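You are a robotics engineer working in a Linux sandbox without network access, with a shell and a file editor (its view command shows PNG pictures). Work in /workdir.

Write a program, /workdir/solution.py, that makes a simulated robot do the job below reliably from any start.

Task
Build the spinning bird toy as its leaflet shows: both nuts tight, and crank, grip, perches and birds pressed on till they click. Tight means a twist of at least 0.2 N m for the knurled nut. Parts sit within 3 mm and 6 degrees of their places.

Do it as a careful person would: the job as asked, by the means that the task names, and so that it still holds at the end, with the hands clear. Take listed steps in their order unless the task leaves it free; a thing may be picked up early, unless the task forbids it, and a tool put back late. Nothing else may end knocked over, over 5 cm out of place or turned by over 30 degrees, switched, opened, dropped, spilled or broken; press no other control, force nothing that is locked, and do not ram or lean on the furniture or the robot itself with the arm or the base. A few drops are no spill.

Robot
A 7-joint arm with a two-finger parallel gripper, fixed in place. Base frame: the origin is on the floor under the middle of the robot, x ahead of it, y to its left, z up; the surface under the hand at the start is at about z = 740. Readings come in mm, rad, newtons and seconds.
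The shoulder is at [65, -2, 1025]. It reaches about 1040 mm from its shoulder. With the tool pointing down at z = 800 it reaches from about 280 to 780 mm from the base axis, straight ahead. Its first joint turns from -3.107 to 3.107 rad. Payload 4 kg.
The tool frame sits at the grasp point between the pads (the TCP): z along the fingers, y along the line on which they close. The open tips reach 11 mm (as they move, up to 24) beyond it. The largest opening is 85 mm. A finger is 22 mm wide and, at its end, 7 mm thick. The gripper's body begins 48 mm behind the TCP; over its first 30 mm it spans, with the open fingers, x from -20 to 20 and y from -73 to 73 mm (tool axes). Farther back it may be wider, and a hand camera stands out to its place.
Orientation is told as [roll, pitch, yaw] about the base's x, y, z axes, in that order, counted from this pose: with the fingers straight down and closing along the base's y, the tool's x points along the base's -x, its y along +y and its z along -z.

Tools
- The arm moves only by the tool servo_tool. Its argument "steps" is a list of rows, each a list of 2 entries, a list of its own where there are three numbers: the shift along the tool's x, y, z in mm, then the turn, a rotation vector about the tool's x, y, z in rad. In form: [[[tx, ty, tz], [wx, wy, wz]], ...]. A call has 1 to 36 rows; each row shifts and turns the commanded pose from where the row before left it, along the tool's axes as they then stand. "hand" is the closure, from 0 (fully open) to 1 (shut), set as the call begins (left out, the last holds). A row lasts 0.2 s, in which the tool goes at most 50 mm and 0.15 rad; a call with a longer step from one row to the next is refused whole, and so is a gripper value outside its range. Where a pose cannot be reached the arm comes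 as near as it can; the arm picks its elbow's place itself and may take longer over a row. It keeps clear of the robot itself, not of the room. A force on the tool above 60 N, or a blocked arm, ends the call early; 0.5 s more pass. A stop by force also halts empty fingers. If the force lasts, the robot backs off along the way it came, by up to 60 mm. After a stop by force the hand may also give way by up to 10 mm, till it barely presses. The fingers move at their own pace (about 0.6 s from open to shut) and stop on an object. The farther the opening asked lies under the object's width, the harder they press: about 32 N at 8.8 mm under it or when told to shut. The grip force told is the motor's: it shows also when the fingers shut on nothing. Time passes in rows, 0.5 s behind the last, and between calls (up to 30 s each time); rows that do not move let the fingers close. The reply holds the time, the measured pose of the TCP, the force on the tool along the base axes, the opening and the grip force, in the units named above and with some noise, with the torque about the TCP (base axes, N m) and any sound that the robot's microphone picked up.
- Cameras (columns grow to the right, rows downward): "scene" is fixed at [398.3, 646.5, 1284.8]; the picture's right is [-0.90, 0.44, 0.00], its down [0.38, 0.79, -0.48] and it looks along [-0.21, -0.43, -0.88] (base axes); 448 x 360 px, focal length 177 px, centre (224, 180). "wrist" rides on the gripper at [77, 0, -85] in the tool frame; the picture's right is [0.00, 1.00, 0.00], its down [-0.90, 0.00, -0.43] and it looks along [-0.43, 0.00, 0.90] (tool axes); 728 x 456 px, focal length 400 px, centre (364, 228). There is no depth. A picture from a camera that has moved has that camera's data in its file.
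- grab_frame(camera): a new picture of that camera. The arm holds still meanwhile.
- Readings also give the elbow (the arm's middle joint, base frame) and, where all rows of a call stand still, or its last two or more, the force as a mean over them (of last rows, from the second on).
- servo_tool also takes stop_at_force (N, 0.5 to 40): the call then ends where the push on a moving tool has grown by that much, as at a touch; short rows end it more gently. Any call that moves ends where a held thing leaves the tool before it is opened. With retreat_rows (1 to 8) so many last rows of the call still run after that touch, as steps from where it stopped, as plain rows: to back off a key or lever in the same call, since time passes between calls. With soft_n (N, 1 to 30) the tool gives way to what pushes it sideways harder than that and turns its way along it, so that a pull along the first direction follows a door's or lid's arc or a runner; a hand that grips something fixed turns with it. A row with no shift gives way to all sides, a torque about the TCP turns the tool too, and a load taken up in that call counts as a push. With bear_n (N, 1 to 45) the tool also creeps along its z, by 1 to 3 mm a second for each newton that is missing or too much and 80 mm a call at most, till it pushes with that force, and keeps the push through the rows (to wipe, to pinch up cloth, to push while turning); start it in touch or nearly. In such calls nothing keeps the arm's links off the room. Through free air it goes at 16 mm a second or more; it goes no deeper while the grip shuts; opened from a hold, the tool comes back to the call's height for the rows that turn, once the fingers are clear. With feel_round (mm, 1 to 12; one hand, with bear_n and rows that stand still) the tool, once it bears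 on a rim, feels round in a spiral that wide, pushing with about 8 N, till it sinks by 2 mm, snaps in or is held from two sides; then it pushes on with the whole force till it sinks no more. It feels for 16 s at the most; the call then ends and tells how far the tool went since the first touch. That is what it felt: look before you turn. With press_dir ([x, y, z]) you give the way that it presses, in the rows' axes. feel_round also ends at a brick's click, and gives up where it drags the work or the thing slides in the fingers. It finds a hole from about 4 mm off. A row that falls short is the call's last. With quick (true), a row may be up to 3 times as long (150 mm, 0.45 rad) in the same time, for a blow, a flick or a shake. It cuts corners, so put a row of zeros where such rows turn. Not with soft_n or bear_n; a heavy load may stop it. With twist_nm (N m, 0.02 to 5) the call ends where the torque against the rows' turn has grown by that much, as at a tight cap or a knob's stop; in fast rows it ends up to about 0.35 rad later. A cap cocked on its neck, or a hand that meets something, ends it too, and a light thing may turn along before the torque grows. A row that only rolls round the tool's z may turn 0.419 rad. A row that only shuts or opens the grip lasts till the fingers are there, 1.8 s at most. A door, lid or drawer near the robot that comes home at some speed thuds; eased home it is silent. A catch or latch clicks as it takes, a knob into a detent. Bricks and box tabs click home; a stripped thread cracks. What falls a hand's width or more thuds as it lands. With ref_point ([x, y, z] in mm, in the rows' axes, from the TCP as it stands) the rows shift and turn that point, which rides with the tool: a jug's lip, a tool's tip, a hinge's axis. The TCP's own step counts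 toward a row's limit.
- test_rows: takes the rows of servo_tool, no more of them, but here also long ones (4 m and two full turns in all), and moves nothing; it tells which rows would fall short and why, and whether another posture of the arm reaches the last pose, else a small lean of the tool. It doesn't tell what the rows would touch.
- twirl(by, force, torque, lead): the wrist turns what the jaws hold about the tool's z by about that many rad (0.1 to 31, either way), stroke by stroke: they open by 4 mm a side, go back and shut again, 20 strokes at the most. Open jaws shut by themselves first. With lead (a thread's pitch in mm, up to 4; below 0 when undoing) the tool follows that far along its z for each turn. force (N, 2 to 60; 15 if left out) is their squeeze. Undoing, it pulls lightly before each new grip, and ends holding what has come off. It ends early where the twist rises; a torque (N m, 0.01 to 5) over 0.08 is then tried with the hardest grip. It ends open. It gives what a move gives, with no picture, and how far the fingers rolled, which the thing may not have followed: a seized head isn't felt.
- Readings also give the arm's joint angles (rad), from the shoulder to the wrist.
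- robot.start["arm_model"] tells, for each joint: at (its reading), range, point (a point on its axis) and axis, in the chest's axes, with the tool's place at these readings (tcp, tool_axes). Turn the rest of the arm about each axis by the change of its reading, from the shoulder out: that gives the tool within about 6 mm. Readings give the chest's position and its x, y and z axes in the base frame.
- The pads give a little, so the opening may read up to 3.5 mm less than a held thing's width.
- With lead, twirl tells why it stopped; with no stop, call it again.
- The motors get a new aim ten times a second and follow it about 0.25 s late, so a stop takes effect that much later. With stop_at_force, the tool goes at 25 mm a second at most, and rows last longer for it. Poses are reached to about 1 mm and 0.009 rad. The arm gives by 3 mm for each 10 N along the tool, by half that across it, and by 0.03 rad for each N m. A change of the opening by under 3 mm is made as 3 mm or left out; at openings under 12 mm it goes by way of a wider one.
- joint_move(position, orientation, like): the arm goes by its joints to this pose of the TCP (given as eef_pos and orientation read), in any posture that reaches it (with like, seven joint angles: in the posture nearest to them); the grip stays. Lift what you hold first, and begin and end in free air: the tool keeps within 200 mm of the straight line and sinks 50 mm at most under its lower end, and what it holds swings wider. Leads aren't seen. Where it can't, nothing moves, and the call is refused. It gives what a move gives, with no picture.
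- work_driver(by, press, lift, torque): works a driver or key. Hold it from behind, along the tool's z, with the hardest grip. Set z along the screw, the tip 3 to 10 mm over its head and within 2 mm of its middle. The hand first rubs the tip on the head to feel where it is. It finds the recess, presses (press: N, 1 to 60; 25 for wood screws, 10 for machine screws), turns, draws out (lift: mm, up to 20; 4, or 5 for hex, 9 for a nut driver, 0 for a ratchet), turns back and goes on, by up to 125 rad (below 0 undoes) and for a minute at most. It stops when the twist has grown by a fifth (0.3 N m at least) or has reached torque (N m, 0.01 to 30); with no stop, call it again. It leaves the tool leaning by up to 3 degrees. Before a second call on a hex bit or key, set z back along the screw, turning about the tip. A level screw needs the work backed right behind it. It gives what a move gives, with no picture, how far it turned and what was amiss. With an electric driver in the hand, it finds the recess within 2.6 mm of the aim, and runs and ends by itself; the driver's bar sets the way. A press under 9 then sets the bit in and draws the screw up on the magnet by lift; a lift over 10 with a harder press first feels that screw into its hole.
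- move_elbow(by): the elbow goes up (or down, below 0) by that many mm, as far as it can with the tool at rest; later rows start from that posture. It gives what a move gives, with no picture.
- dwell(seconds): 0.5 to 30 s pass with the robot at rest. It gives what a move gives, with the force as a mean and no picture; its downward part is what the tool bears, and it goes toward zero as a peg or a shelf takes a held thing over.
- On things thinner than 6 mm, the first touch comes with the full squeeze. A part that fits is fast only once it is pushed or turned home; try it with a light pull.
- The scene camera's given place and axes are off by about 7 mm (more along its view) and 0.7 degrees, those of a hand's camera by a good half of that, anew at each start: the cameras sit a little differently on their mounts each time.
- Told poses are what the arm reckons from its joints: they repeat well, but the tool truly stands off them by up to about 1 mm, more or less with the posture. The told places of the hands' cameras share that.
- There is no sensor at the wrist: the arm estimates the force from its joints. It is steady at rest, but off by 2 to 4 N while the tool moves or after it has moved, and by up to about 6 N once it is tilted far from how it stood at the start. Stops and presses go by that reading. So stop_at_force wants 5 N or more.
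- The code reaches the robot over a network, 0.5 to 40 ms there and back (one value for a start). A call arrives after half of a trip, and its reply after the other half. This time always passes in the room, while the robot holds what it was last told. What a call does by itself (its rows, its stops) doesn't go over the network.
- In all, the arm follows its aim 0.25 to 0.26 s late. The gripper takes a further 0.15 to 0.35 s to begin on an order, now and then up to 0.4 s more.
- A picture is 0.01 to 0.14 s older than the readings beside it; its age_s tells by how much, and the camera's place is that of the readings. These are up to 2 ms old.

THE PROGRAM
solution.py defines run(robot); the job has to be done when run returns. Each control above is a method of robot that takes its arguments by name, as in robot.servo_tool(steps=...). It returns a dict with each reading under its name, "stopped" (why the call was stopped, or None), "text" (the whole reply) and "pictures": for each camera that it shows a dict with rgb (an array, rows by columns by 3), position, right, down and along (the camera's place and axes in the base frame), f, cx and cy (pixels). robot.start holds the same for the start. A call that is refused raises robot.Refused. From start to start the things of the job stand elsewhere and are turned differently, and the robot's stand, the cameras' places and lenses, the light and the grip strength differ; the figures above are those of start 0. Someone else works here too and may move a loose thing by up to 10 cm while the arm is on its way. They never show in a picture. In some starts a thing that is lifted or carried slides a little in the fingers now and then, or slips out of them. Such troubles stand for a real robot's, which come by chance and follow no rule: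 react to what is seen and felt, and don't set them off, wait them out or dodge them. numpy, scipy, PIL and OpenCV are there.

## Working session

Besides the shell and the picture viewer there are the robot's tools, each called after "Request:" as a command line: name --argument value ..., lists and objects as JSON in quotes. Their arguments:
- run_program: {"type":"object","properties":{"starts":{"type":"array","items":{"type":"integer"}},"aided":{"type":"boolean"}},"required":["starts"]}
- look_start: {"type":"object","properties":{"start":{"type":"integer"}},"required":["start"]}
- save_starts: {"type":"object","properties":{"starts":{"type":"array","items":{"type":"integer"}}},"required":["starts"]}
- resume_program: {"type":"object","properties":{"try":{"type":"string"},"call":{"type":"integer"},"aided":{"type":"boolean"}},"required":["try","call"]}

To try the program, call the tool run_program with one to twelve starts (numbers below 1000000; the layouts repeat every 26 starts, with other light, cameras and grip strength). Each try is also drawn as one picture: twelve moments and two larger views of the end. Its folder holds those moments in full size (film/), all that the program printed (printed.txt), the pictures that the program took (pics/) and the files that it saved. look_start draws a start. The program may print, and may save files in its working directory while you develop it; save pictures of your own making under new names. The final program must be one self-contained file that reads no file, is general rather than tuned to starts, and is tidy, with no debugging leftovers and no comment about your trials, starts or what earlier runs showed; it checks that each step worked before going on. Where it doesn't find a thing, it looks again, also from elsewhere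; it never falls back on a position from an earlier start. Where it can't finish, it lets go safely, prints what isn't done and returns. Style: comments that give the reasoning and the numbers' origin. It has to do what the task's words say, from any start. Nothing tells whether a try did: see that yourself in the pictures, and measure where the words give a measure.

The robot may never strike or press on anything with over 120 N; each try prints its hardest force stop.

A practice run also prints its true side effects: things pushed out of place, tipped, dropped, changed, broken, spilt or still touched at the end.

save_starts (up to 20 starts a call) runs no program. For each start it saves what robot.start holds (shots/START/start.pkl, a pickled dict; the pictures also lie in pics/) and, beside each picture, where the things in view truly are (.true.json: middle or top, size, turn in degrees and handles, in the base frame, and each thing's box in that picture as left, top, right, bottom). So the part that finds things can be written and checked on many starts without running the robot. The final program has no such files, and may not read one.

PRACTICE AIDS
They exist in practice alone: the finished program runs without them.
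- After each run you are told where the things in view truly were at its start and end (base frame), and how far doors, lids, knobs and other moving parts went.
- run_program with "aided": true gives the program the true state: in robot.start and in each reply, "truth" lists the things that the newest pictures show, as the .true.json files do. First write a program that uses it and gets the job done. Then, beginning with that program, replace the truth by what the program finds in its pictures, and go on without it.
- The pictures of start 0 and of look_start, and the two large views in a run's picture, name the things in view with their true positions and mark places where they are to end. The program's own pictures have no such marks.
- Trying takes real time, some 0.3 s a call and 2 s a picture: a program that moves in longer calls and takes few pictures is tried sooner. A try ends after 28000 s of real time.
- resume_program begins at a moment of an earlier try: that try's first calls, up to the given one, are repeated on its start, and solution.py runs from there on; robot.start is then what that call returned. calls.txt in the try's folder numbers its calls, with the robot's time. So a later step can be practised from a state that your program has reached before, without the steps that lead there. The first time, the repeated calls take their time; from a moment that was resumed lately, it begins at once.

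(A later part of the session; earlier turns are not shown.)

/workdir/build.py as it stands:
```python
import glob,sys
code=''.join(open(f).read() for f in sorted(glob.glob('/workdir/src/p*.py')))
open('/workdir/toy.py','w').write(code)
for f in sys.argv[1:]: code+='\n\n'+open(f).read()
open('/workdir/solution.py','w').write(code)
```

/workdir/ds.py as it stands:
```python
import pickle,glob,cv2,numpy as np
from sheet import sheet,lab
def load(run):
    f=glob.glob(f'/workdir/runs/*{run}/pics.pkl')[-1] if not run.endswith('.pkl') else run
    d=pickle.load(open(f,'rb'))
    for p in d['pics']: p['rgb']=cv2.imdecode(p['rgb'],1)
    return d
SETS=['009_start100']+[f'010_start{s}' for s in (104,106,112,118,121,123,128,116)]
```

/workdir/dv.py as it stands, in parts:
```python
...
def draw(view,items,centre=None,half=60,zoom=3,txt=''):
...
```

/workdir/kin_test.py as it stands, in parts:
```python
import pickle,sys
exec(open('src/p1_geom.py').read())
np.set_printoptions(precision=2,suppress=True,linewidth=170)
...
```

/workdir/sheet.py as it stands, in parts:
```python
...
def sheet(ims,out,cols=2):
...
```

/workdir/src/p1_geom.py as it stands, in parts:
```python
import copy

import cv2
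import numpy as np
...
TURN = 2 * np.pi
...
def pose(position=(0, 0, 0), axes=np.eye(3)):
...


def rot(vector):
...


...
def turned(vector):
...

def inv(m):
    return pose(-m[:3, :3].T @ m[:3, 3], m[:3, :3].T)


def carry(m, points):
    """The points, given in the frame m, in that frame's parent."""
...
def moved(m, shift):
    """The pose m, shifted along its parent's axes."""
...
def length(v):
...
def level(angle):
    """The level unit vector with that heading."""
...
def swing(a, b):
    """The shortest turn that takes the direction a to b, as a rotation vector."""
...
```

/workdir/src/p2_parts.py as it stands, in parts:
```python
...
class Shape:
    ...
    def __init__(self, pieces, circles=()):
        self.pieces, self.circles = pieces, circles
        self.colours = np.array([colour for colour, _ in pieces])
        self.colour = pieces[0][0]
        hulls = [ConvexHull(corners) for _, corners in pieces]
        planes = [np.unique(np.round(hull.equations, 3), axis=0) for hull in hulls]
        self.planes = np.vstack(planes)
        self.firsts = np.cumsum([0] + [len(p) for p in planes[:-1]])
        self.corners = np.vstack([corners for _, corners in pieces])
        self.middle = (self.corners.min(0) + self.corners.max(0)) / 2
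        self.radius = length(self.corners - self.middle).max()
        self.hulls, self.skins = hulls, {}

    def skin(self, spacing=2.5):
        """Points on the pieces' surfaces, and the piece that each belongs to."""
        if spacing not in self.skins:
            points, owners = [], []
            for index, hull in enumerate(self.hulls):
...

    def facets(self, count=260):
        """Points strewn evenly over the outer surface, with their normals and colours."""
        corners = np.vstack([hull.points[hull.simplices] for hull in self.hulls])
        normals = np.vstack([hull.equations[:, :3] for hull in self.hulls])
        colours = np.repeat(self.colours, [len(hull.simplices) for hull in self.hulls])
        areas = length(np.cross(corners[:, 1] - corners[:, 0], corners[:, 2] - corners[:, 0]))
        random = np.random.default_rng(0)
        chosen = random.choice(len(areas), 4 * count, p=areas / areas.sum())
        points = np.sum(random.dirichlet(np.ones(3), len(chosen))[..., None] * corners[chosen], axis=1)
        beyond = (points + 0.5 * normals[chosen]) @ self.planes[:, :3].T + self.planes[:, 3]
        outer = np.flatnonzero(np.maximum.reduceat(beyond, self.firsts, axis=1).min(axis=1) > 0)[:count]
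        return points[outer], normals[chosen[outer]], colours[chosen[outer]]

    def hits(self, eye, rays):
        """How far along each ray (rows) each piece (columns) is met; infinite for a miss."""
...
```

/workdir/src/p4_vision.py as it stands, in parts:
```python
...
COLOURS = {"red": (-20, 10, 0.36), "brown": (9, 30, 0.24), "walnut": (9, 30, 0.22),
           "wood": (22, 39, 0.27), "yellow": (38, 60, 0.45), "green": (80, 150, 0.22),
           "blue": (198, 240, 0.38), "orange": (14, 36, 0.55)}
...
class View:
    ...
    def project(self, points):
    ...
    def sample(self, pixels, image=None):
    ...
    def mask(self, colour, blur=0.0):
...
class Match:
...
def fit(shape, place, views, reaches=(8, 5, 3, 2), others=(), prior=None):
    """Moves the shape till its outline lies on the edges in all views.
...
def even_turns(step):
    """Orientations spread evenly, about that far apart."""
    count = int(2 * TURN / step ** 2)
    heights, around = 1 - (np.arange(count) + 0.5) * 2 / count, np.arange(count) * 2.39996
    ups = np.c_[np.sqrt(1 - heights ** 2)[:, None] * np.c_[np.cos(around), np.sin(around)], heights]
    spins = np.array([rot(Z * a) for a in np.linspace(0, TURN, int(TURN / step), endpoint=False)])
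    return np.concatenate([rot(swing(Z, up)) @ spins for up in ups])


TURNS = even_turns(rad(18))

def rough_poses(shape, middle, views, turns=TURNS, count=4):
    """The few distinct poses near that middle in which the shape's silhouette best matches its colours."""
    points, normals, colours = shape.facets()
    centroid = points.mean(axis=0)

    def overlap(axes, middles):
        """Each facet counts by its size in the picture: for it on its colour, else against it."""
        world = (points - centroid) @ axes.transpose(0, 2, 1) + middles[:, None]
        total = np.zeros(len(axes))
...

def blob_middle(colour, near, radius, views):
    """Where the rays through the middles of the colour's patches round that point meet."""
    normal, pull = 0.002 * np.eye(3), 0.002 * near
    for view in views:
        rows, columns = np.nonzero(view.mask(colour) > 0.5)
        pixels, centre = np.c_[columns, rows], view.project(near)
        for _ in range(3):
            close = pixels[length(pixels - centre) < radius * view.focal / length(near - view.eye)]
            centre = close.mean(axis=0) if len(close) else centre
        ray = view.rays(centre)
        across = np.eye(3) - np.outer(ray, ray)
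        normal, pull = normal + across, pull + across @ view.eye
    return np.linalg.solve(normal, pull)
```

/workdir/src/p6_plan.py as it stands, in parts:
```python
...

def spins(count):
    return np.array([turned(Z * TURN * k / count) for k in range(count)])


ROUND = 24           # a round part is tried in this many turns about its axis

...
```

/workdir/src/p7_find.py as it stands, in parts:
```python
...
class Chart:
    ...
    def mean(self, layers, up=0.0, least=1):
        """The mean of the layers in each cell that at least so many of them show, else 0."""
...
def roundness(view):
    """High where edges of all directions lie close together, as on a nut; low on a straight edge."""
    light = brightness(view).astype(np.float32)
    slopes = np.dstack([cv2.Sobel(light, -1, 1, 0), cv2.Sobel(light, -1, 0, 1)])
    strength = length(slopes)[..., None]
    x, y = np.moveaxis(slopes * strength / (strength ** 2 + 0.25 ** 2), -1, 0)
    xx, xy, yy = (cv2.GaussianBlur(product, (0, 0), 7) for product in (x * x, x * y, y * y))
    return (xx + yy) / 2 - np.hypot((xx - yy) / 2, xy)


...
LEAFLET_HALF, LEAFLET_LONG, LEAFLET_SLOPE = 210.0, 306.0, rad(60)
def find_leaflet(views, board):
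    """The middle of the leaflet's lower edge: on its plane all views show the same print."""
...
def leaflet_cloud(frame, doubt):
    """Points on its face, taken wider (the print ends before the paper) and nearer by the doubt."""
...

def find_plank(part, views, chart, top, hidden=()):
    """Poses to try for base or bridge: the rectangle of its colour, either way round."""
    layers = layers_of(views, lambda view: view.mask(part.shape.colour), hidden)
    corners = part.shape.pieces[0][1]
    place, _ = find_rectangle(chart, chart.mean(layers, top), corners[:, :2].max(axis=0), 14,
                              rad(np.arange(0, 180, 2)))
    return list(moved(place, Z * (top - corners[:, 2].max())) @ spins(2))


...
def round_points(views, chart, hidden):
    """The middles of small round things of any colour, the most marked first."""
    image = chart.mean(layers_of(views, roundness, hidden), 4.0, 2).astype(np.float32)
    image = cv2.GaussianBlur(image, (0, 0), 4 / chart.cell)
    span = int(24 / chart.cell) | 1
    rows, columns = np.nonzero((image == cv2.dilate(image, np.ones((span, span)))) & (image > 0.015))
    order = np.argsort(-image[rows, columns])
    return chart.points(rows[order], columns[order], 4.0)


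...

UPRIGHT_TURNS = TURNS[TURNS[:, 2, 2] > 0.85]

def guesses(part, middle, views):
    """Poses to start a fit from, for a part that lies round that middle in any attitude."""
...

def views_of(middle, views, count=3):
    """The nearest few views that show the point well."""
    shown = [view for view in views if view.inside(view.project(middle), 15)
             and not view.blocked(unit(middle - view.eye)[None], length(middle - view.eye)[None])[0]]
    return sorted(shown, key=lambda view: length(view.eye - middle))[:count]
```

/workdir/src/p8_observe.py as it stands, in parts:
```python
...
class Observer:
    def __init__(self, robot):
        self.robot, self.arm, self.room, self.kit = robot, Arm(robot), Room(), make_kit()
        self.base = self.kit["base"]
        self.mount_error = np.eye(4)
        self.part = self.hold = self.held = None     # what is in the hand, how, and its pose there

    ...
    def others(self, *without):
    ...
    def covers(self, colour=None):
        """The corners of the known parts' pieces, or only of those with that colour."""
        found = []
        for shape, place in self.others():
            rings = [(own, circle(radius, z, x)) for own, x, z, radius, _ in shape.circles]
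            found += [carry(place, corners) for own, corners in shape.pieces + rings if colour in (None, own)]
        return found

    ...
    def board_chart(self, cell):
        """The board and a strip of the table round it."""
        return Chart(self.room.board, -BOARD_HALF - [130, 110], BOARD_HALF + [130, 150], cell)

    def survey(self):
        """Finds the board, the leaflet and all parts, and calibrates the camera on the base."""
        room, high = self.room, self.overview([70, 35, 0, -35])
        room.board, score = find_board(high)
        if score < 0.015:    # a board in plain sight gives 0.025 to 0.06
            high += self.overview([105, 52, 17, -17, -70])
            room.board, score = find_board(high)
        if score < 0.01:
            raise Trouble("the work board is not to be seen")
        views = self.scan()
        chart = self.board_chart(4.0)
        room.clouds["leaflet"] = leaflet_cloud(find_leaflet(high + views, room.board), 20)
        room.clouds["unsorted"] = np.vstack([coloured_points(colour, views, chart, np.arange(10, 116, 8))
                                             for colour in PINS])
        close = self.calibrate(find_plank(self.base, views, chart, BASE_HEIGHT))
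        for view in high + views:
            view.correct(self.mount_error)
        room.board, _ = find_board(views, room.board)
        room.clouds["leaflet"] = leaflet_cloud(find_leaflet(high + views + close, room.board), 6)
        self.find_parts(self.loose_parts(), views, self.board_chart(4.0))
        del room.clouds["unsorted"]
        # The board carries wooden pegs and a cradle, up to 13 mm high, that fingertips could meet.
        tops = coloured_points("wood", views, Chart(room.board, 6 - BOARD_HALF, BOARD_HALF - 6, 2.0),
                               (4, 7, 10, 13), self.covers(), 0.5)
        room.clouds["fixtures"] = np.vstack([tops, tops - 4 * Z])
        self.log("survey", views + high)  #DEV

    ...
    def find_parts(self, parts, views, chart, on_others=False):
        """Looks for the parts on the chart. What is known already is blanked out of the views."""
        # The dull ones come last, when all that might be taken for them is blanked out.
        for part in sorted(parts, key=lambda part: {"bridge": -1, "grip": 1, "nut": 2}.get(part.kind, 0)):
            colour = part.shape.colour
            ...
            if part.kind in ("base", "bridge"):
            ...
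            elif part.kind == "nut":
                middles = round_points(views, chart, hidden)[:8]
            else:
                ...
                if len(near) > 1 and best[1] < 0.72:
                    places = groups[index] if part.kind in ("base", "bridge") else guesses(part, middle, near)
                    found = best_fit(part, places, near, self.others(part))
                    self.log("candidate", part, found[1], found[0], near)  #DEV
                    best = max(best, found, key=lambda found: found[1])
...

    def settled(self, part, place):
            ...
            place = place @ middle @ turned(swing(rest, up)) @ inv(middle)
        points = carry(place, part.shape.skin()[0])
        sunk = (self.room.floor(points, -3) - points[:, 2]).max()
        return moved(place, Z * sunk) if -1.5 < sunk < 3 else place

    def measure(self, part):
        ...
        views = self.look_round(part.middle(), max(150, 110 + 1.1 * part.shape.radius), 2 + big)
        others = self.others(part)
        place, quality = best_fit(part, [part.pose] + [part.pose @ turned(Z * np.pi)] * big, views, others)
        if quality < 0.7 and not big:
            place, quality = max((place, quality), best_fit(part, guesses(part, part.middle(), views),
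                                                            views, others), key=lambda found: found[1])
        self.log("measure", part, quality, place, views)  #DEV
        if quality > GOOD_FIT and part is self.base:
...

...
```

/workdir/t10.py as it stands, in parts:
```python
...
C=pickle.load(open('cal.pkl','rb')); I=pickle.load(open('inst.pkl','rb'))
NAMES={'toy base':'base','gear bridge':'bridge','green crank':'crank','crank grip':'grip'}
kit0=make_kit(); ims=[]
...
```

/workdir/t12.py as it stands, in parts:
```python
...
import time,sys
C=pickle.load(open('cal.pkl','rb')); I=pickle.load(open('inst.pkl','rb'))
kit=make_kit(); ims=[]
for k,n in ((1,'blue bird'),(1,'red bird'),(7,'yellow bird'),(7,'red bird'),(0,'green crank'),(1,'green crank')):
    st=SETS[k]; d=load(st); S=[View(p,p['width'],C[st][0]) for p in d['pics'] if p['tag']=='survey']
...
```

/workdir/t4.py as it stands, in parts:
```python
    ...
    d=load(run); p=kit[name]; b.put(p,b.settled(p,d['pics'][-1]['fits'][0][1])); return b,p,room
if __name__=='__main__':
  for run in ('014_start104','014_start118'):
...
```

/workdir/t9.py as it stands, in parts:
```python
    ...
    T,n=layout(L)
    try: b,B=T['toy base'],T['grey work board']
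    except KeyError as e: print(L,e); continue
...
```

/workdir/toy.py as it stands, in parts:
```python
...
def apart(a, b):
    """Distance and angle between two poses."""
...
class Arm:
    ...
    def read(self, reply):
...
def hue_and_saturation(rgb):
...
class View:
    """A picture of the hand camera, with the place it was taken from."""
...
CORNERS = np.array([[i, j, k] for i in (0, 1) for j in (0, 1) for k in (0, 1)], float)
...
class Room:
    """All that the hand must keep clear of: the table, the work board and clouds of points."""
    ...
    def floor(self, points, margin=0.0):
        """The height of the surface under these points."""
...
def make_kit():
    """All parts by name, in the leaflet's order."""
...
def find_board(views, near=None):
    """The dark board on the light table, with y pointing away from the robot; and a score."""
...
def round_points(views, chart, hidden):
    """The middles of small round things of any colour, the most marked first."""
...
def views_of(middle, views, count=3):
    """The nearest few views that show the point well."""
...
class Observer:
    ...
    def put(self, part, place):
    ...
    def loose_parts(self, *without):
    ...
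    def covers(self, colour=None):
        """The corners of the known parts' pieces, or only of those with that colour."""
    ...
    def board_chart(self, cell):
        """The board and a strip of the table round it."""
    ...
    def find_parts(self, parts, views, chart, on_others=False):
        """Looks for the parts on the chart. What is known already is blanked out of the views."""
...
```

View /workdir/v/s.png

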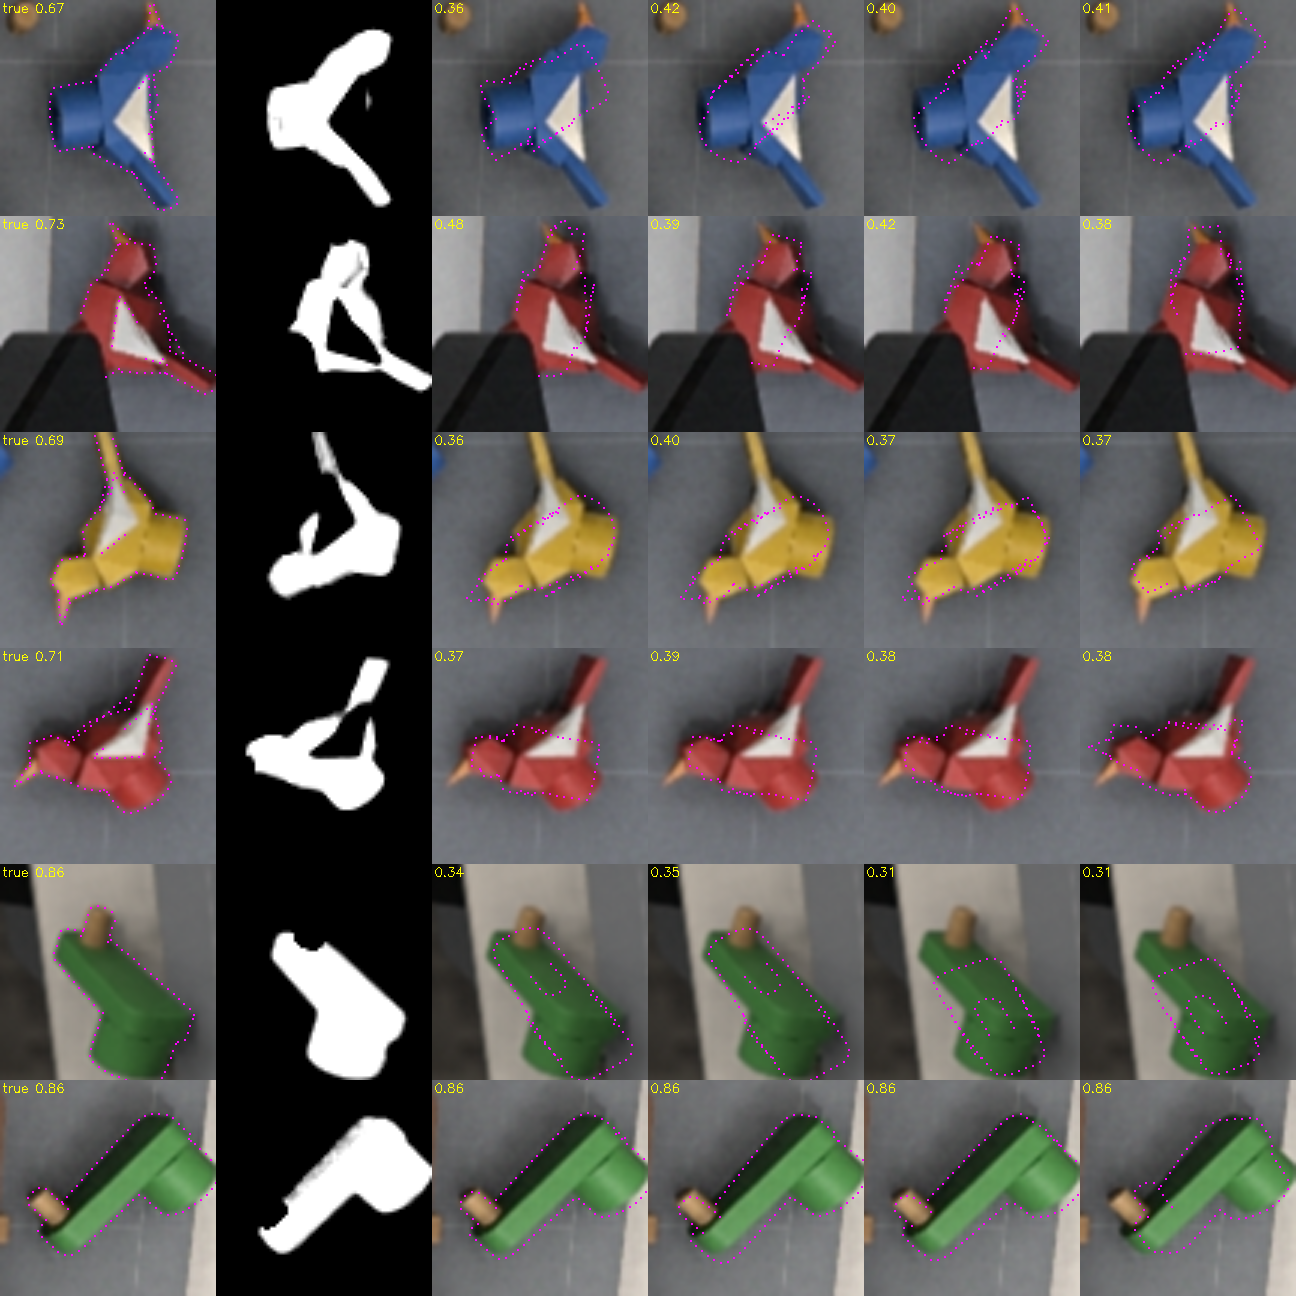

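```bash
cd /workdir && python3 - <<'EOF'
s=open('src/p4_vision.py').read()
i=s.index('def rough_poses'); j=s.index('def blob_middle')
s=s[:i]+'''def overlap(shape, places, views):
    """For each pose, how much of the silhouette lies on the shape's colours, less what lies beside."""
    points, normals, colours = shape.facets
    world = points @ places[:, :3, :3].transpose(0, 2, 1) + places[:, None, :3, 3]
    total = np.zeros(len(places))
    for view in views:
        sight = np.einsum("nij,ni->nj", places[:, :3, :3], view.eye - world.mean(axis=1))
        sizes = np.maximum(sight @ normals.T, 0) / length(sight)[:, None] ** 3
        pixels = view.project(world)
        for colour in set(colours) & set(COLOURS):
            own = colours == colour
            total += np.sum(sizes[:, own] * (view.sample(pixels[:, own], view.mask(colour, 1.0)) - 0.45), axis=1)
    return total


def rough_poses(shape, places, views, count, spread):
    """The best few of the poses, each bettered by trying others round it.

    spread: how far these may lie, along and about the base's axes.
    """
    kept = []
    for index in np.argsort(-overlap(shape, places, views))[:400]:
        if len(kept) < 3 * count and all(np.sum(places[index, :3, :3] * places[k, :3, :3]) < 2.7 for k in kept):
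            kept.append(index)
    places, random = places[kept] @ pose(shape.centroid), np.random.default_rng(1)
    for size in (1.5, 1, 1, 0.7, 0.7, 0.5, 0.3):
        nudges = random.normal(size=(40, 6)) * size * spread
        nudges[0] = 0
        tried = np.repeat(places[:, None], 40, axis=1)
        tried[..., :3, :3] = Rotation.from_rotvec(nudges[:, 3:]).as_matrix() @ tried[..., :3, :3]
        tried[..., :3, 3] += nudges[:, :3]
        scores = overlap(shape, tried.reshape(-1, 4, 4) @ pose(-shape.centroid), views).reshape(-1, 40)
        places = tried[np.arange(len(kept)), scores.argmax(axis=1)]
    return list(places[np.argsort(-scores.max(axis=1))[:count]] @ pose(-shape.centroid))


'''+s[j:]
s=s.replace('''def blob_middle(colour, near, radius, views):
    """Where the rays through the middles of the colour's patches round that point meet."""
    normal, pull = 0.002 * np.eye(3), 0.002 * near
''','''def blob_middle(colour, near, radius, views, z=None):
    """Where the rays through the middles of the colour's patches round that point meet (at z)."""
    normal, pull = 0.002 * np.eye(3), 0.002 * near
    if z is not None:
        normal, pull = normal + np.diag(100 * Z), pull + 100 * z * Z
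''')
s=s.replace('''    spins = np.array([rot(Z * a) for a in np.linspace(0, TURN, int(TURN / step), endpoint=False)])
    return np.concatenate([rot(swing(Z, up)) @ spins for up in ups])
''','''    return np.concatenate([turned(swing(Z, up)) @ spins(int(TURN / step)) for up in ups])
''')
open('src/p4_vision.py','w').write(s)

s=open('src/p6_plan.py').read()
sp='''def spins(count):
    return np.array([turned(Z * TURN * k / count) for k in range(count)])


'''
s=s.replace(sp,'')
open('src/p6_plan.py','w').write(s)
s=open('src/p1_geom.py').read()
s=s.replace('def inv(m):',sp+'def inv(m):')
open('src/p1_geom.py','w').write(s)

s=open('src/p2_parts.py').read()
s=s.replace('def facets(self, count=260):','def strew(self, count=260):')
s=s.replace('''        self.hulls, self.skins = hulls, {}
''','''        self.hulls, self.skins = hulls, {}

    @functools.cached_property
    def centroid(self):
        return self.facets[0].mean(axis=0)
''')
s=s.replace('''    def strew(self, count=260):
''','''    @functools.cached_property
    def facets(self):
''').replace('4 * count, p=','1000, p=').replace('''        beyond = (points + 0.5 * normals[chosen]) @ self.planes[:, :3].T + self.planes[:, 3]
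        outer = np.flatnonzero(np.maximum.reduceat(beyond, self.firsts, axis=1).min(axis=1) > 0)[:count]
''','''        outer = [k for k, (point, normal) in enumerate(zip(points, normals[chosen]))
                 if self.hits(point + 0.1 * normal, normal[None]).min() > 4][:260]
''')
open('src/p2_parts.py','w').write(s)
s=open('src/p1_geom.py').read()
s=s.replace('import copy\n','import copy\nimport functools\n')
open('src/p1_geom.py','w').write(s)

s=open('src/p7_find.py').read()
i=s.index('UPRIGHT_TURNS ='); j=s.index('def views_of')
s=s[:i]+'''def guesses(room, part, middle, views):
    """Lists of poses to start a fit from, for a part that lies round that middle: the likely first."""
    shape = part.shape
    if part.kind == "nut":
        tilts = [level(a) * tilt for tilt in (0.75, 1.5) for a in np.arange(8) * TURN / 8]
        for turns in ([0 * Z], [X * np.pi] + tilts):
            yield [pose(middle, rot(turn)) @ pose(-shape.middle) for turn in turns]
        return
    # The silhouette tells little about the phase of a gear's teeth, so three are tried.
    phases = spins(3 * part.symmetry)[:3] if part.kind == "gear" else spins(1)
    resting = []
    for up in [*part.rests] + [Z] * (part.symmetry == ROUND):
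        height = shape.centroid @ up - (shape.corners @ up).min()
        at = blob_middle(shape.colour, middle, shape.radius + 2, views, room.floor(middle) + height)
        resting.append(pose(at) @ spins(36) @ turned(swing(up, Z)) @ pose(-shape.centroid))
    free = pose(blob_middle(shape.colour, middle, shape.radius + 2, views)) @ TURNS @ pose(-shape.centroid)
    for places, spread in ((np.concatenate(resting), [1.5, 1.5, 0.3, 0.03, 0.03, 0.08]),
                           (free, [2, 2, 2, 0.12, 0.12, 0.12])):
        yield [place @ phase for place in rough_poses(shape, places, views, 4 - len(phases) // 2, spread)
               for phase in phases]


def sunk(room, part, place):
    """How far the part would lie under the floor in that pose."""
    points = carry(place, part.shape.skin()[0])
    return (room.floor(points, -3) - points[:, 2]).max()


def best_fit(room, part, groups, views, others):
    """The best fit from the groups of poses, of which later ones are only tried if need be.

    Views from one side leave the depth unsure, so sinking into the floor or floating counts
    against a pose. A cylinder is also tried end for end.
    """
    def tried(place, reaches):
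        place, quality = fit(part.shape, place, views, reaches, others)
        depth = sunk(room, part, place)
        return place, quality - np.clip(0.02 * (depth - 4), 0, 0.4) - np.clip(0.01 * (-depth - 6), 0, 0.1)

    best = None, -1.0
    for places in groups:
        fits = sorted((tried(place, (8, 5)) for place in places), key=lambda found: -found[1])
        places = [place for place, _ in fits[:3]]
        if part.symmetry == ROUND:
            middle = pose(part.shape.middle)
            places = places[:2] + [place @ middle @ turned(X * np.pi) @ inv(middle) for place in places[:2]]
        best = max([best] + [tried(place, (6, 4, 3, 2)) for place in places], key=lambda found: found[1])
        if best[1] > 0.65:
            break
    return best


'''+s[j:]
open('src/p7_find.py','w').write(s)

s=open('src/p8_observe.py').read()
s=s.replace('''                    places = groups[index] if part.kind in ("base", "bridge") else guesses(part, middle, near)
                    found = best_fit(part, places, near, self.others(part))
''','''                    starts = [groups[index]] if part.kind in ("base", "bridge") else guesses(room, part, middle, near)
                    found = best_fit(room, part, starts, near, self.others(part))
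''').replace('''        # The dull ones come last''','''        room = self.room
        # The dull ones come last''')
s=s.replace('''        points = carry(place, part.shape.skin()[0])
        sunk = (self.room.floor(points, -3) - points[:, 2]).max()
        return moved(place, Z * sunk) if -1.5 < sunk < 3 else place
''','''        depth = sunk(self.room, part, place)
        return moved(place, Z * depth) if -1.5 < depth < 3 else place
''')
s=s.replace('''        others = self.others(part)
        place, quality = best_fit(part, [part.pose] + [part.pose @ turned(Z * np.pi)] * big, views, others)
        if quality < 0.7 and not big:
            place, quality = max((place, quality), best_fit(part, guesses(part, part.middle(), views),
                                                            views, others), key=lambda found: found[1])
''','''        starts = itertools.chain([[part.pose] + [part.pose @ turned(Z * np.pi)] * big],
                                 () if big else guesses(self.room, part, part.middle(), views))
        place, quality = best_fit(self.room, part, starts, views, self.others(part))
''')
open('src/p8_observe.py','w').write(s)
s=open('src/p1_geom.py').read()
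s=s.replace('import functools\n','import functools\nimport itertools\n')
open('src/p1_geom.py','w').write(s)
EOF
python3 build.py; export OMP_NUM_THREADS=1 OPENBLAS_NUM_THREADS=1; (python3 t10.py 0,1,2,3 > o1.txt 2>&1 & python3 t10.py 5,4,6,7,8 > o2.txt 2>&1; wait); cat o1.txt o2.txt
```

```text
100 17s grge 1 [0.86] | rege 1 [0.86] | yege 1 [0.8] | blge 1 [0.83] | brbr 0 [0.89] | finu 1 [0.53 0.5 0.71 0.58 0.74] | senu 2 [0.53 0.5 0.71 0.58 0.55 0.45 0.4 0.47] | crcr 1 [0.86] | grgr 2 [0.35 0.88] | blpe 5 [0.37 0.94] | yepe 1 [0.23 0.72 0.09 0.2] | repe 1 [0.88] | blbi 5 [0.73] | yebi 4 [0.67 0.15 0.23] | rebi 4 [0.69 0.19 0.28 0.69]
104 25s grge 1 [0.8] | rege 0 [0.89] | yege 3 [0.68 0.04 0.68 0.12 0.05] | blge 1 [0.82] | brbr 1 [0.84] | finu 9 [0.51 0.49 0.38 0.46 0.47 0.53 0.48] | senu 123 [0.51 0.49 0.38 0.46 0.47 0.48 0.55] | crcr 2 [0.92] | grgr 3 [0.28 0.68 0.34 0.34 0.52] | blpe 1 [0.86] | yepe 3 [0.34 0.64 0.1 0.16] | repe 1 [0.14 0.84] | blbi 4 [0.68 0.19] | yebi 3 [0.63 0.21 0.21 0.63] | rebi 3 [0.72]
106 13s grge 1 [0.84] | rege 1 [0.81] | yege 1 [0.75] | blge 1 [0.78] | brbr 2 [0.67 0.37] | finu 173 [0.48 0.45 0.43 0.48 0.52 0.43] | senu 242 [0.48 0.45 0.43 0.48 0.45 0.43] | crcr 1 [0.71 0.28] | grgr 1 [0.92] | blpe 4 [0.32 0.85] | yepe 3 [0.26 0.34 0.67] | repe 1 [0.09 0.88] | blbi 6 [0.7 0.68] | yebi 6 [0.74] | rebi 6 [0.74]
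112 19s grge 1 [0.82] | rege 1 [0.83] | yege 1 [0.83] | blge 1 [0.77] | brbr 1 [0.78] | finu 4 [0.45 0.37 0.48 0.5 0.53 0.57] | senu 315 [0.45 0.37 0.48 0.5 0.53 0.47] | crcr 1 [0.81] | grgr 4 [0.36 0.76] | blpe 4 [0.31 0.9] | yepe 3 [0.38 0.64 0.38 0.16] | repe 0 [0.14 0.87] | blbi 4 [0.72 0.72] | yebi 4 [0.79] | rebi 10 [0.57 0.57 0.55 0.2 0.17]
121 18s grge 1 [0.82] | rege 1 [0.79] | yege 1 [0.07 0.14 0.08 0.79] | blge 1 [0.84] | brbr 1 [0.83] | finu 1 [0.5 0.55 0.62 0.67 0.56 0.77] | senu 157 [0.5 0.55 0.62 0.67 0.56 0.46] | crcr 1 [0.83] | grgr 4 [0.77] | blpe 1 [0.33 0.85] | yepe 1 [0.39 0.71 0.39] | repe 0 [0.34 0.87] | blbi MISSING [0.41 0.4] | yebi 4 [0.67 0.67] | rebi 3 [0.8]
118 22s grge 1 [0.75] | rege 1 [0.86] | yege 1 [0.77] | blge 1 [0.83] | brbr 1 [0.81] | finu 473 [0.62 0.55 0.53 0.46 0.46 0.45 0.49 0.61] | senu 514 [0.55 0.53 0.44 0.46 0.46 0.45 0.49 0.61] | crcr 1 [0.61 0.23 0.61 0.27] | grgr 1 [0.31 0.7 0.4 0.42 0.33] | blpe 1 [0.41 0.94] | yepe 1 [0.42 0.42 0.71 0.19 0.19] | repe 1 [0.88] | blbi 4 [0.74] | yebi 4 [0.66 0.58 0.14 0.54 0.28] | rebi 4 [0.82]
123 18s grge 1 [0.8] | rege 1 [0.83] | yege 1 [0.62 0.09 0.14 0.18] | blge 1 [0.76] | brbr 1 [0.82] | finu 2 [0.55 0.58 0.55 0.5 0.47 0.39 0.78] | senu 1 [0.55 0.58 0.55 0.5 0.47 0.39 0.91] | crcr 1 [0.89] | grgr 1 [0.26 0.82] | blpe 1 [0.32 0.86] | yepe 4 [0.28 0.57 0.37 0.15 0.21] | repe 1 [0.83] | blbi 4 [0.78] | yebi 4 [0.75] | rebi 4 [0.77]
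128 18s grge 2 [0.82] | rege 1 [0.87] | yege 3 [0.81] | blge 1 [0.8] | brbr 2 [0.87] | finu 379 [0.49 0.59 0.59 0.51 0.6 0.6 0.76] | senu 301 [0.49 0.59 0.59 0.51 0.6 0.6 0.43] | crcr 1 [0.87] | grgr 2 [0.28 0.43 0.69 0.54 0.39] | blpe 1 [0.33 0.88] | yepe 1 [0.82] | repe 1 [0.86] | blbi 4 [0.65 0.16] | yebi 5 [0.69 0.18 0.24] | rebi 5 [0.71 0.2 0.22]
116 18s grge 1 [0.82] | rege 1 [0.85] | yege 1 [0.79] | blge 1 [0.73] | brbr 2 [0.77] | finu 3 [0.4 0.57 0.64 0.45 0.62 0.48 0.58 0.43] | senu 3 [0.4 0.57 0.45 0.62 0.48 0.58 0.43 0.52] | crcr 1 [0.9] | grgr 1 [0.31 0.87] | blpe 1 [0.36 0.88] | yepe 3 [0.38 0.56] | repe 0 [0.27 0.85] | blbi 4 [0.65 0.65] | yebi 5 [0.67 0.67] | rebi 2 [0.78]
```

```bash
cd /workdir && cat > t13.py <<'EOF'
from dv import *
import time,sys
C=pickle.load(open('cal.pkl','rb')); I=pickle.load(open('inst.pkl','rb'))
NAMES={'toy base':'base','gear bridge':'bridge','green crank':'crank','crank grip':'grip'}
kit0=make_kit(); ims=[]
class O(Observer):
    def __init__(s): s.kit=copy.deepcopy(kit0); s.base=s.kit['base']; s.room=Room(); s.part=None; s.c=[]
    def log(s,w,p,q,pl,v): s.c.append((p.name,q,pl,v))
OS={}
for st in SETS:
    d=load(st); o=O(); S=[View(p,p['width'],C[st][0]) for p in d['pics'] if p['tag']=='survey']
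    o.room.board,_=find_board([View(p,p['width']) for p in d['pics'] if p['tag']=='ring']); o.room.board,_=find_board(S,o.room.board); o.put(o.base,C[st][1])
    o.find_parts([p for p in o.loose_parts() if p.kind!='nut'],S,o.board_chart(4.0))
    OS[st]=(o.room.board,{n:p.pose for n,p in o.kit.items()})
pickle.dump(OS,open('os.pkl','wb'))
EOF
OMP_NUM_THREADS=1 python3 t13.py
cat > t14.py <<'EOF'
from dv import *
import time,sys
C=pickle.load(open('cal.pkl','rb')); OS=pickle.load(open('os.pkl','rb'))
kit0=make_kit(); ims=[]
class O(Observer):
    def __init__(s): s.kit=copy.deepcopy(kit0); s.base=s.kit['base']; s.room=Room(); s.part=None; s.c=[]
    def log(s,w,p,q,pl,v): s.c.append((p.name,q,pl,v))
def setup(st):
    d=load(st); o=O(); S=[View(p,p['width'],C[st][0]) for p in d['pics'] if p['tag']=='survey']
    o.room.board=OS[st][0]
    for n,pl in OS[st][1].items():
        if pl is not None: o.put(o.kit[n],pl)
    T=np.array(sorted({tuple(t['centre']) for q in d['pics'][4:13] for t in q['truth'] or [] if 'nut' in t['name']}))
    return d,o,S,T
if __name__=='__main__':
  for st in SETS:
    d,o,S,T=setup(st)
    M=round_points(S,o.board_chart(4.0),o.covers())
    print(st,len(M),[ (int(np.argmin(length((M-t)[:,:2]))),round(length((M-t)[:,:2]).min()),len(views_of(t,S,9))) for t in T])
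    row=[]
    for m in list(T[:2])+[None]*(2-len(T))+list(M[:10])+[None]*max(10-len(M),0):
        V=views_of(m,S) if m is not None else []
        row.append(draw(V[0],[],m,28,2) if V else np.zeros((112,112,3),np.uint8))
    ims+=row
  sheet(ims,'v/s.png',12)
EOF
python3 t14.py
```

```text
009_start100 125 [(4, 3, 3), (2, 2, 3)]
010_start104 147 [(5, 3, 2), (11, 3, 3)]
010_start106 150 [(10, 2, 2), (7, 13, 3)]
010_start112 140 [(7, 3, 2), (9, 1, 4)]
010_start118 159 [(1, 6, 3), (10, 3, 3)]
010_start121 135 [(7, 3, 3), (6, 5, 4)]
010_start123 139 [(7, 3, 2), (8, 2, 2)]
010_start128 140 [(10, 3, 2), (11, 10, 2)]
010_start116 132 [(2, 4, 3), (4, 3, 2)]
```

View /workdir/v/s.png

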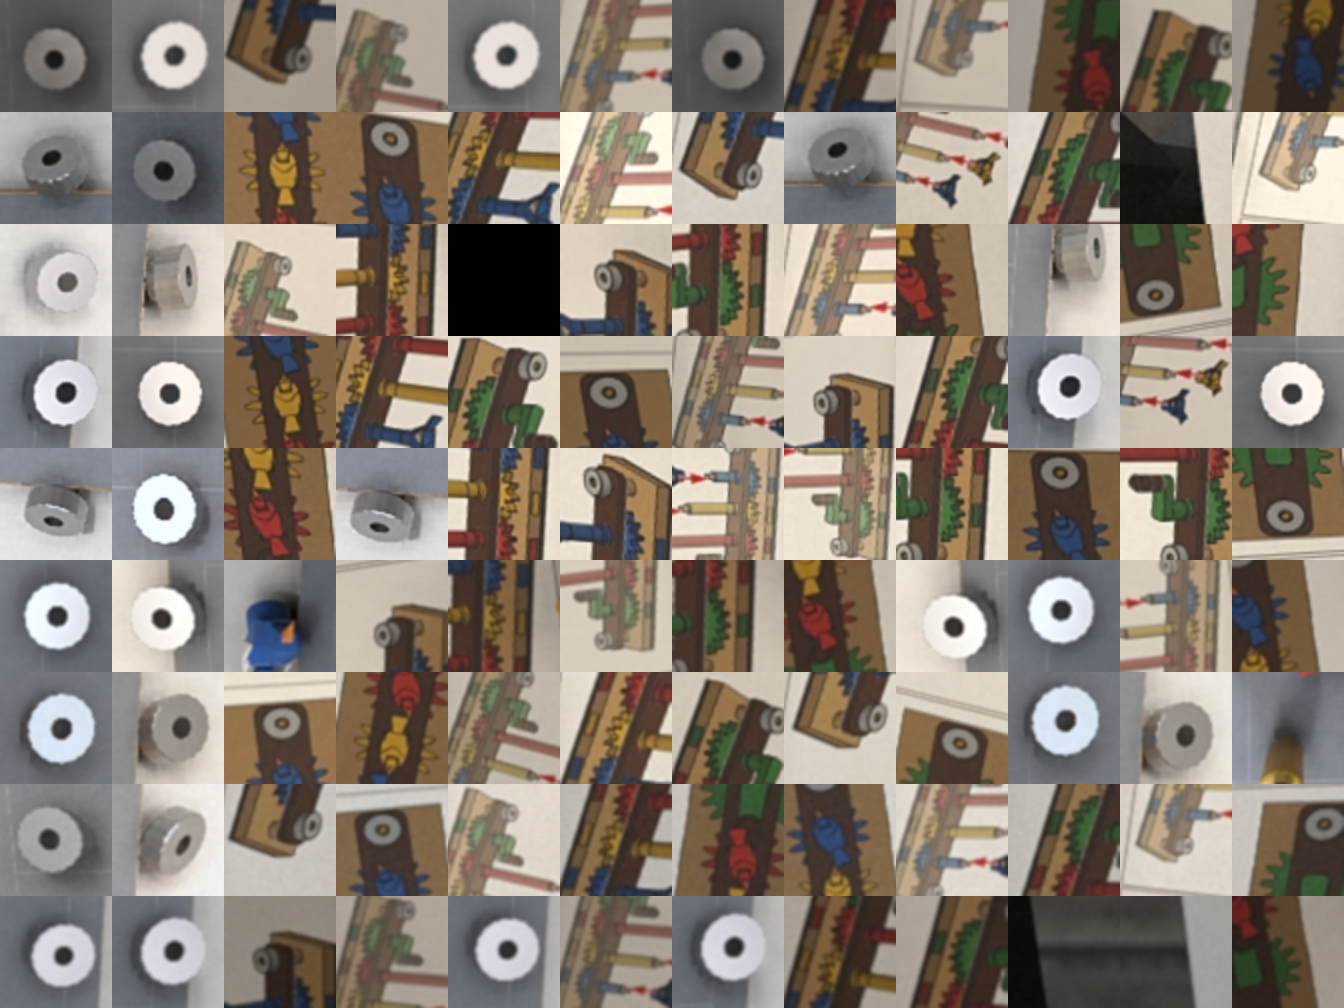

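```bash
cd /workdir && python3 - <<'EOF'
s=open('src/p7_find.py').read()
s=s.replace('''def find_plank(''','''def leaflet_tiles(frame):
    """Its face in pieces, to blank out: it shows drawings of all the parts."""
    return [carry(frame, [x, y, 0] + CORNERS * [96, 80, 0])
            for x in np.arange(-240, 240, 96) for y in np.arange(0, LEAFLET_LONG, 80)]


def find_plank(''')
s=s.replace('''    return (xx + yy) / 2 - np.hypot((xx - yy) / 2, xy)
''','''    coloured = cv2.GaussianBlur(hue_and_saturation(view.rgb)[1], (0, 0), 3)
    return ((xx + yy) / 2 - np.hypot((xx - yy) / 2, xy)) * np.clip((0.33 - coloured) / 0.12, 0, 1)
''').replace('''"""High where edges of all directions lie close together, as on a nut; low on a straight edge."""''','''"""High on a nut: a grey spot where edges of all directions lie close together."""''').replace("small round things of any colour","small, round, grey things")
open('src/p7_find.py','w').write(s)
s=open('src/p8_observe.py').read()
s=s.replace('''        self.mount_error = np.eye(4)
        self.part =''','''        self.mount_error, self.leaflet = np.eye(4), None
        self.part =''')
s=s.replace('''        """The corners of the known parts' pieces, or only of those with that colour."""
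        found = []
''','''        """The corners of the leaflet and the known parts' pieces, or only of those with that colour."""
        found = leaflet_tiles(self.leaflet)
''')
s=s.replace('''        room.clouds["leaflet"] = leaflet_cloud(find_leaflet(high + views + close, room.board), 6)
''','''        self.leaflet = find_leaflet(high + views + close, room.board)
        room.clouds["leaflet"] = leaflet_cloud(self.leaflet, 6)
''')
open('src/p8_observe.py','w').write(s)
s=open('t14.py').read()
s=s.replace("    for n,pl in OS[st][1].items():","    o.leaflet=LF[st]\n    for n,pl in OS[st][1].items():").replace("kit0=make_kit()","LF=pickle.load(open('lf.pkl','rb')); kit0=make_kit()")
open('t14.py','w').write(s)
s=open('t10.py').read()
s=s.replace("o.put(o.base,C[st][1])","o.put(o.base,C[st][1]); o.leaflet=pickle.load(open('lf.pkl','rb'))[st]")
open('t10.py','w').write(s)
EOF
python3 build.py; cat > t15.py <<'EOF'
from dv import *
C=pickle.load(open('cal.pkl','rb')); OS=pickle.load(open('os.pkl','rb')); LF={}
for st in SETS:
    d=load(st); V=[View(p,p['width'],C[st][0]) for p in d['pics'] if p['tag'] in('survey','ring','base')]
    LF[st]=find_leaflet(V,OS[st][0]); print(st,carry(inv(OS[st][0]),LF[st][:3,3]))
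pickle.dump(LF,open('lf.pkl','wb'))
EOF
python3 t15.py; python3 t14.py
```

```text
009_start100 [  0. 275. -10.]
010_start104 [  3.99 249.72 -10.  ]
010_start106 [ 16. 270. -10.]
010_start112 [ 55.97 256.95 -10.  ]
010_start118 [-52. 255. -10.]
010_start121 [ 20. 270. -10.]
010_start123 [ 35.98 268.74 -10.  ]
010_start128 [136. 270. -10.]
010_start116 [ 59.96 277.09 -10.  ]
009_start100 114 [(1, 3, 3), (0, 2, 3)]
010_start104 134 [(0, 3, 2), (2, 3, 3)]
010_start106 137 [(1, 2, 2), (0, 13, 3)]
010_start112 130 [(0, 3, 2), (1, 1, 4)]
010_start118 145 [(0, 6, 3), (1, 3, 3)]
010_start121 124 [(2, 3, 3), (1, 5, 4)]
010_start123 129 [(0, 3, 2), (1, 2, 2)]
010_start128 127 [(0, 3, 2), (1, 10, 2)]
010_start116 122 [(0, 4, 3), (1, 3, 2)]
```

View /workdir/v/s.png

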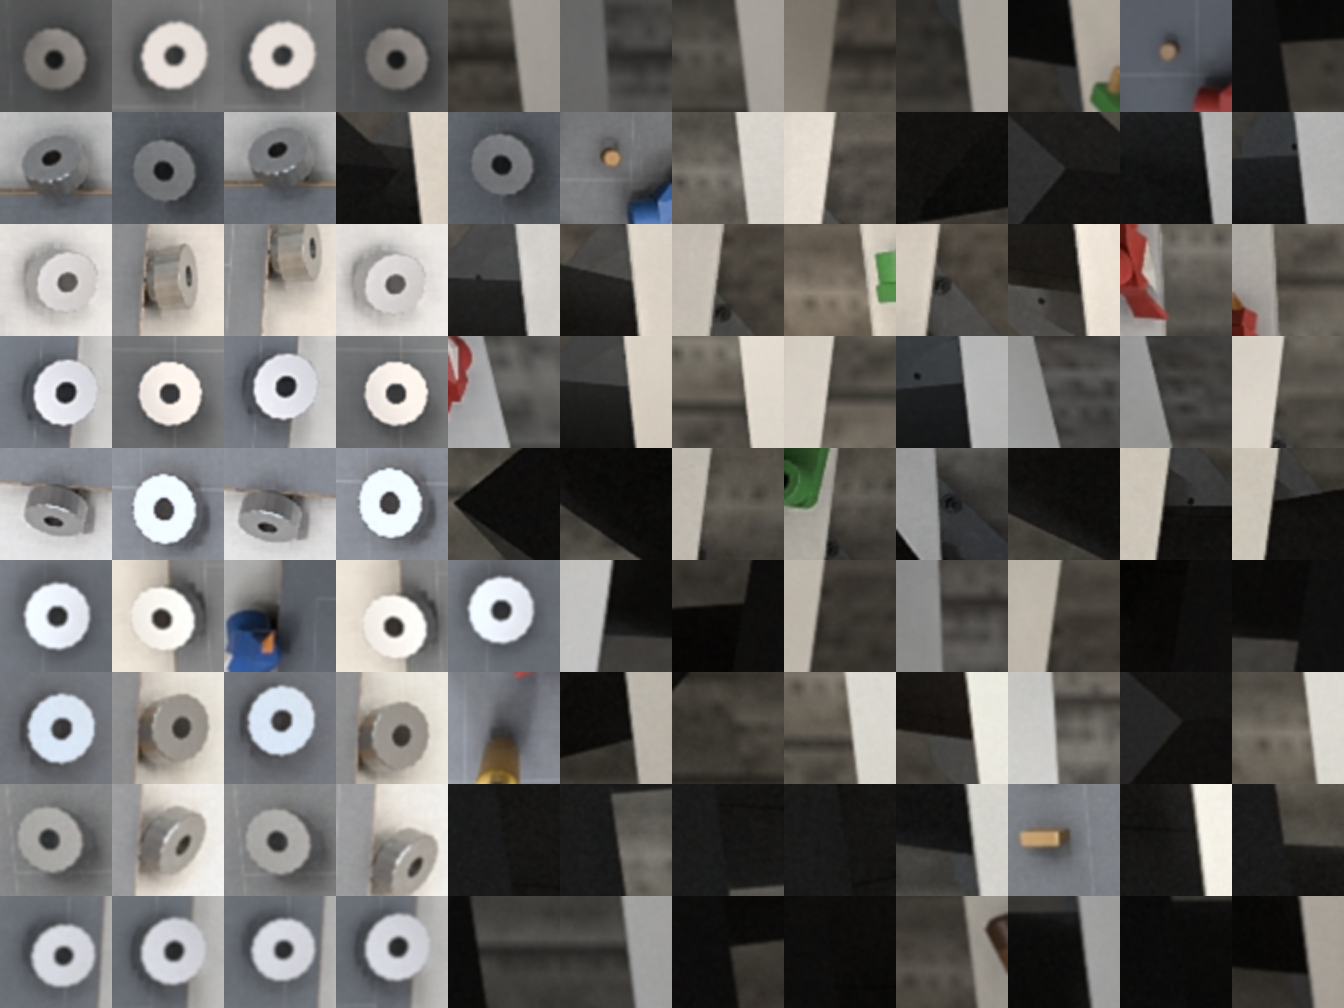

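```bash
cd /workdir && sed -i 's/return Chart(self.room.board, -BOARD_HALF - \[130, 110\], BOARD_HALF + \[130, 150\], cell)/return Chart(self.room.board, -BOARD_HALF - [130, 80], BOARD_HALF + [130, 150], cell)/; s/middles = round_points(views, chart, hidden)\[:8\]/middles = round_points(views, chart, hidden)[:4]/' src/p8_observe.py && python3 build.py && export OMP_NUM_THREADS=1 OPENBLAS_NUM_THREADS=1; (python3 t10.py 0,1,2,3 > o1.txt 2>&1 & python3 t10.py 5,4,6,7,8 > o2.txt 2>&1; wait); cat o1.txt o2.txt | grep -o '^[0-9]* [0-9]*s\|finu[^|]*| senu[^|]*' | paste - -
cat > t16.py <<'EOF'
from t14 import *
I=pickle.load(open('inst.pkl','rb')); ims=[]
for k,n in ((5,'blue bird'),(3,'red bird')):
    st=SETS[k]; d,o,S,_=setup(st)
    i=[i for i in I if i['set']==st and i['name']==n][0]; T=i['pose']; p=o.kit[n]; m=carry(T,p.shape.middle); V=views_of(m,S); print(i['truth'],i['q'],T[2,:3],sunk(o.room,p,T))
    W=[View(d['pics'][j],85,C[st][0]) for j in i['idx']]
    ims+=[draw(v,[(p.shape,T)],m,40,3) for v in V[:2]]+[draw(v,[(p.shape,T)],m,80,1.5) for v in W]
    for VV in (V,W):
      for G in guesses(o.room,p,m,VV):
        print([(round(apart(pl,T)[1],2),round(q,2)) for pl,q in [fit(p.shape,g,VV,(8,5,4,3,2)) for g in G]])
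sheet(ims,'v/s.png',5)
EOF
python3 t16.py
```

```text
100 11s	finu 1 [0.71 0.74] | senu 2 [0.71 0.51 0.58 0.53] 
104 16s	finu 3 [0.5 0.59 0.6 0.39] | senu 119 [0.5 0.59 0.39 0.58] 
106 13s	finu 1 [0.45 0.68 0.5 0.57] | senu 376 [0.45 0.5 0.57 0.49] 
112 15s	finu 1 [0.75] | senu 4 [0.57 0.54 0.57 0.55] 
121 16s	finu 1 [0.43 0.77] | senu 1 [0.43 0.61 0.49 0.48] 
118 16s	finu 3 [0.55 0.59 0.55 0.44] | senu 4 [0.55 0.55 0.44 0.51] 
123 16s	finu 2 [0.78] | senu 1 [0.91] 
128 11s	finu 2 [0.6 0.86] | senu 4 [0.6 0.43 0.37 0.4] 
116 13s	finu 3 [0.64 0.63 0.61 0.49] | senu 3 [0.63 0.61 0.49 0.53] 
{'name': 'blue bird', 'centre': [646.0, -614.0, 753.0], 'size': [46.0, 18.0, 32.0], 'yaw': -129.0, 'tilt': 60, 'foot_top_z': [725.0, 780.0]} 0.5930138561896016 [0.6  0.62 0.51] 0.6088088568452577
[(np.float64(2.96), np.float64(0.39)), (np.float64(2.92), np.float64(0.38)), (np.float64(2.37), np.float64(0.12)), (np.float64(1.84), np.float64(0.17))]
[(np.float64(2.53), np.float64(0.61)), (np.float64(2.53), np.float64(0.61)), (np.float64(3.09), np.float64(0.36)), (np.float64(1.67), np.float64(0.42))]
[(np.float64(2.51), np.float64(0.11)), (np.float64(2.44), np.float64(0.14)), (np.float64(0.57), np.float64(0.23)), (np.float64(2.73), np.float64(0.22))]
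[(np.float64(3.11), np.float64(0.32)), (np.float64(3.12), np.float64(0.33)), (np.float64(3.05), np.float64(0.26)), (np.float64(0.0), np.float64(0.58))]
{'name': 'red bird', 'centre': [654.0, -86.0, 756.0], 'size': [46.0, 18.0, 32.0], 'yaw': 146.0, 'tilt': 57, 'foot_top_z': [737.0, 775.0]} 0.7868759330817702 [-0.11  0.83  0.54] 0.4494155432068965
[(np.float64(2.96), np.float64(0.2)), (np.float64(2.98), np.float64(0.36)), (np.float64(2.98), np.float64(0.36)), (np.float64(2.55), np.float64(0.3))]
[(np.float64(2.32), np.float64(0.55)), (np.float64(2.75), np.float64(0.38)), (np.float64(2.76), np.float64(0.38)), (np.float64(2.65), np.float64(0.41))]
[(np.float64(0.0), np.float64(0.78)), (np.float64(0.04), np.float64(0.59)), (np.float64(0.02), np.float64(0.69)), (np.float64(3.07), np.float64(0.18))]
[(np.float64(3.1), np.float64(0.21)), (np.float64(0.0), np.float64(0.79)), (np.float64(3.12), np.float64(0.22)), (np.float64(0.0), np.float64(0.79))]
```

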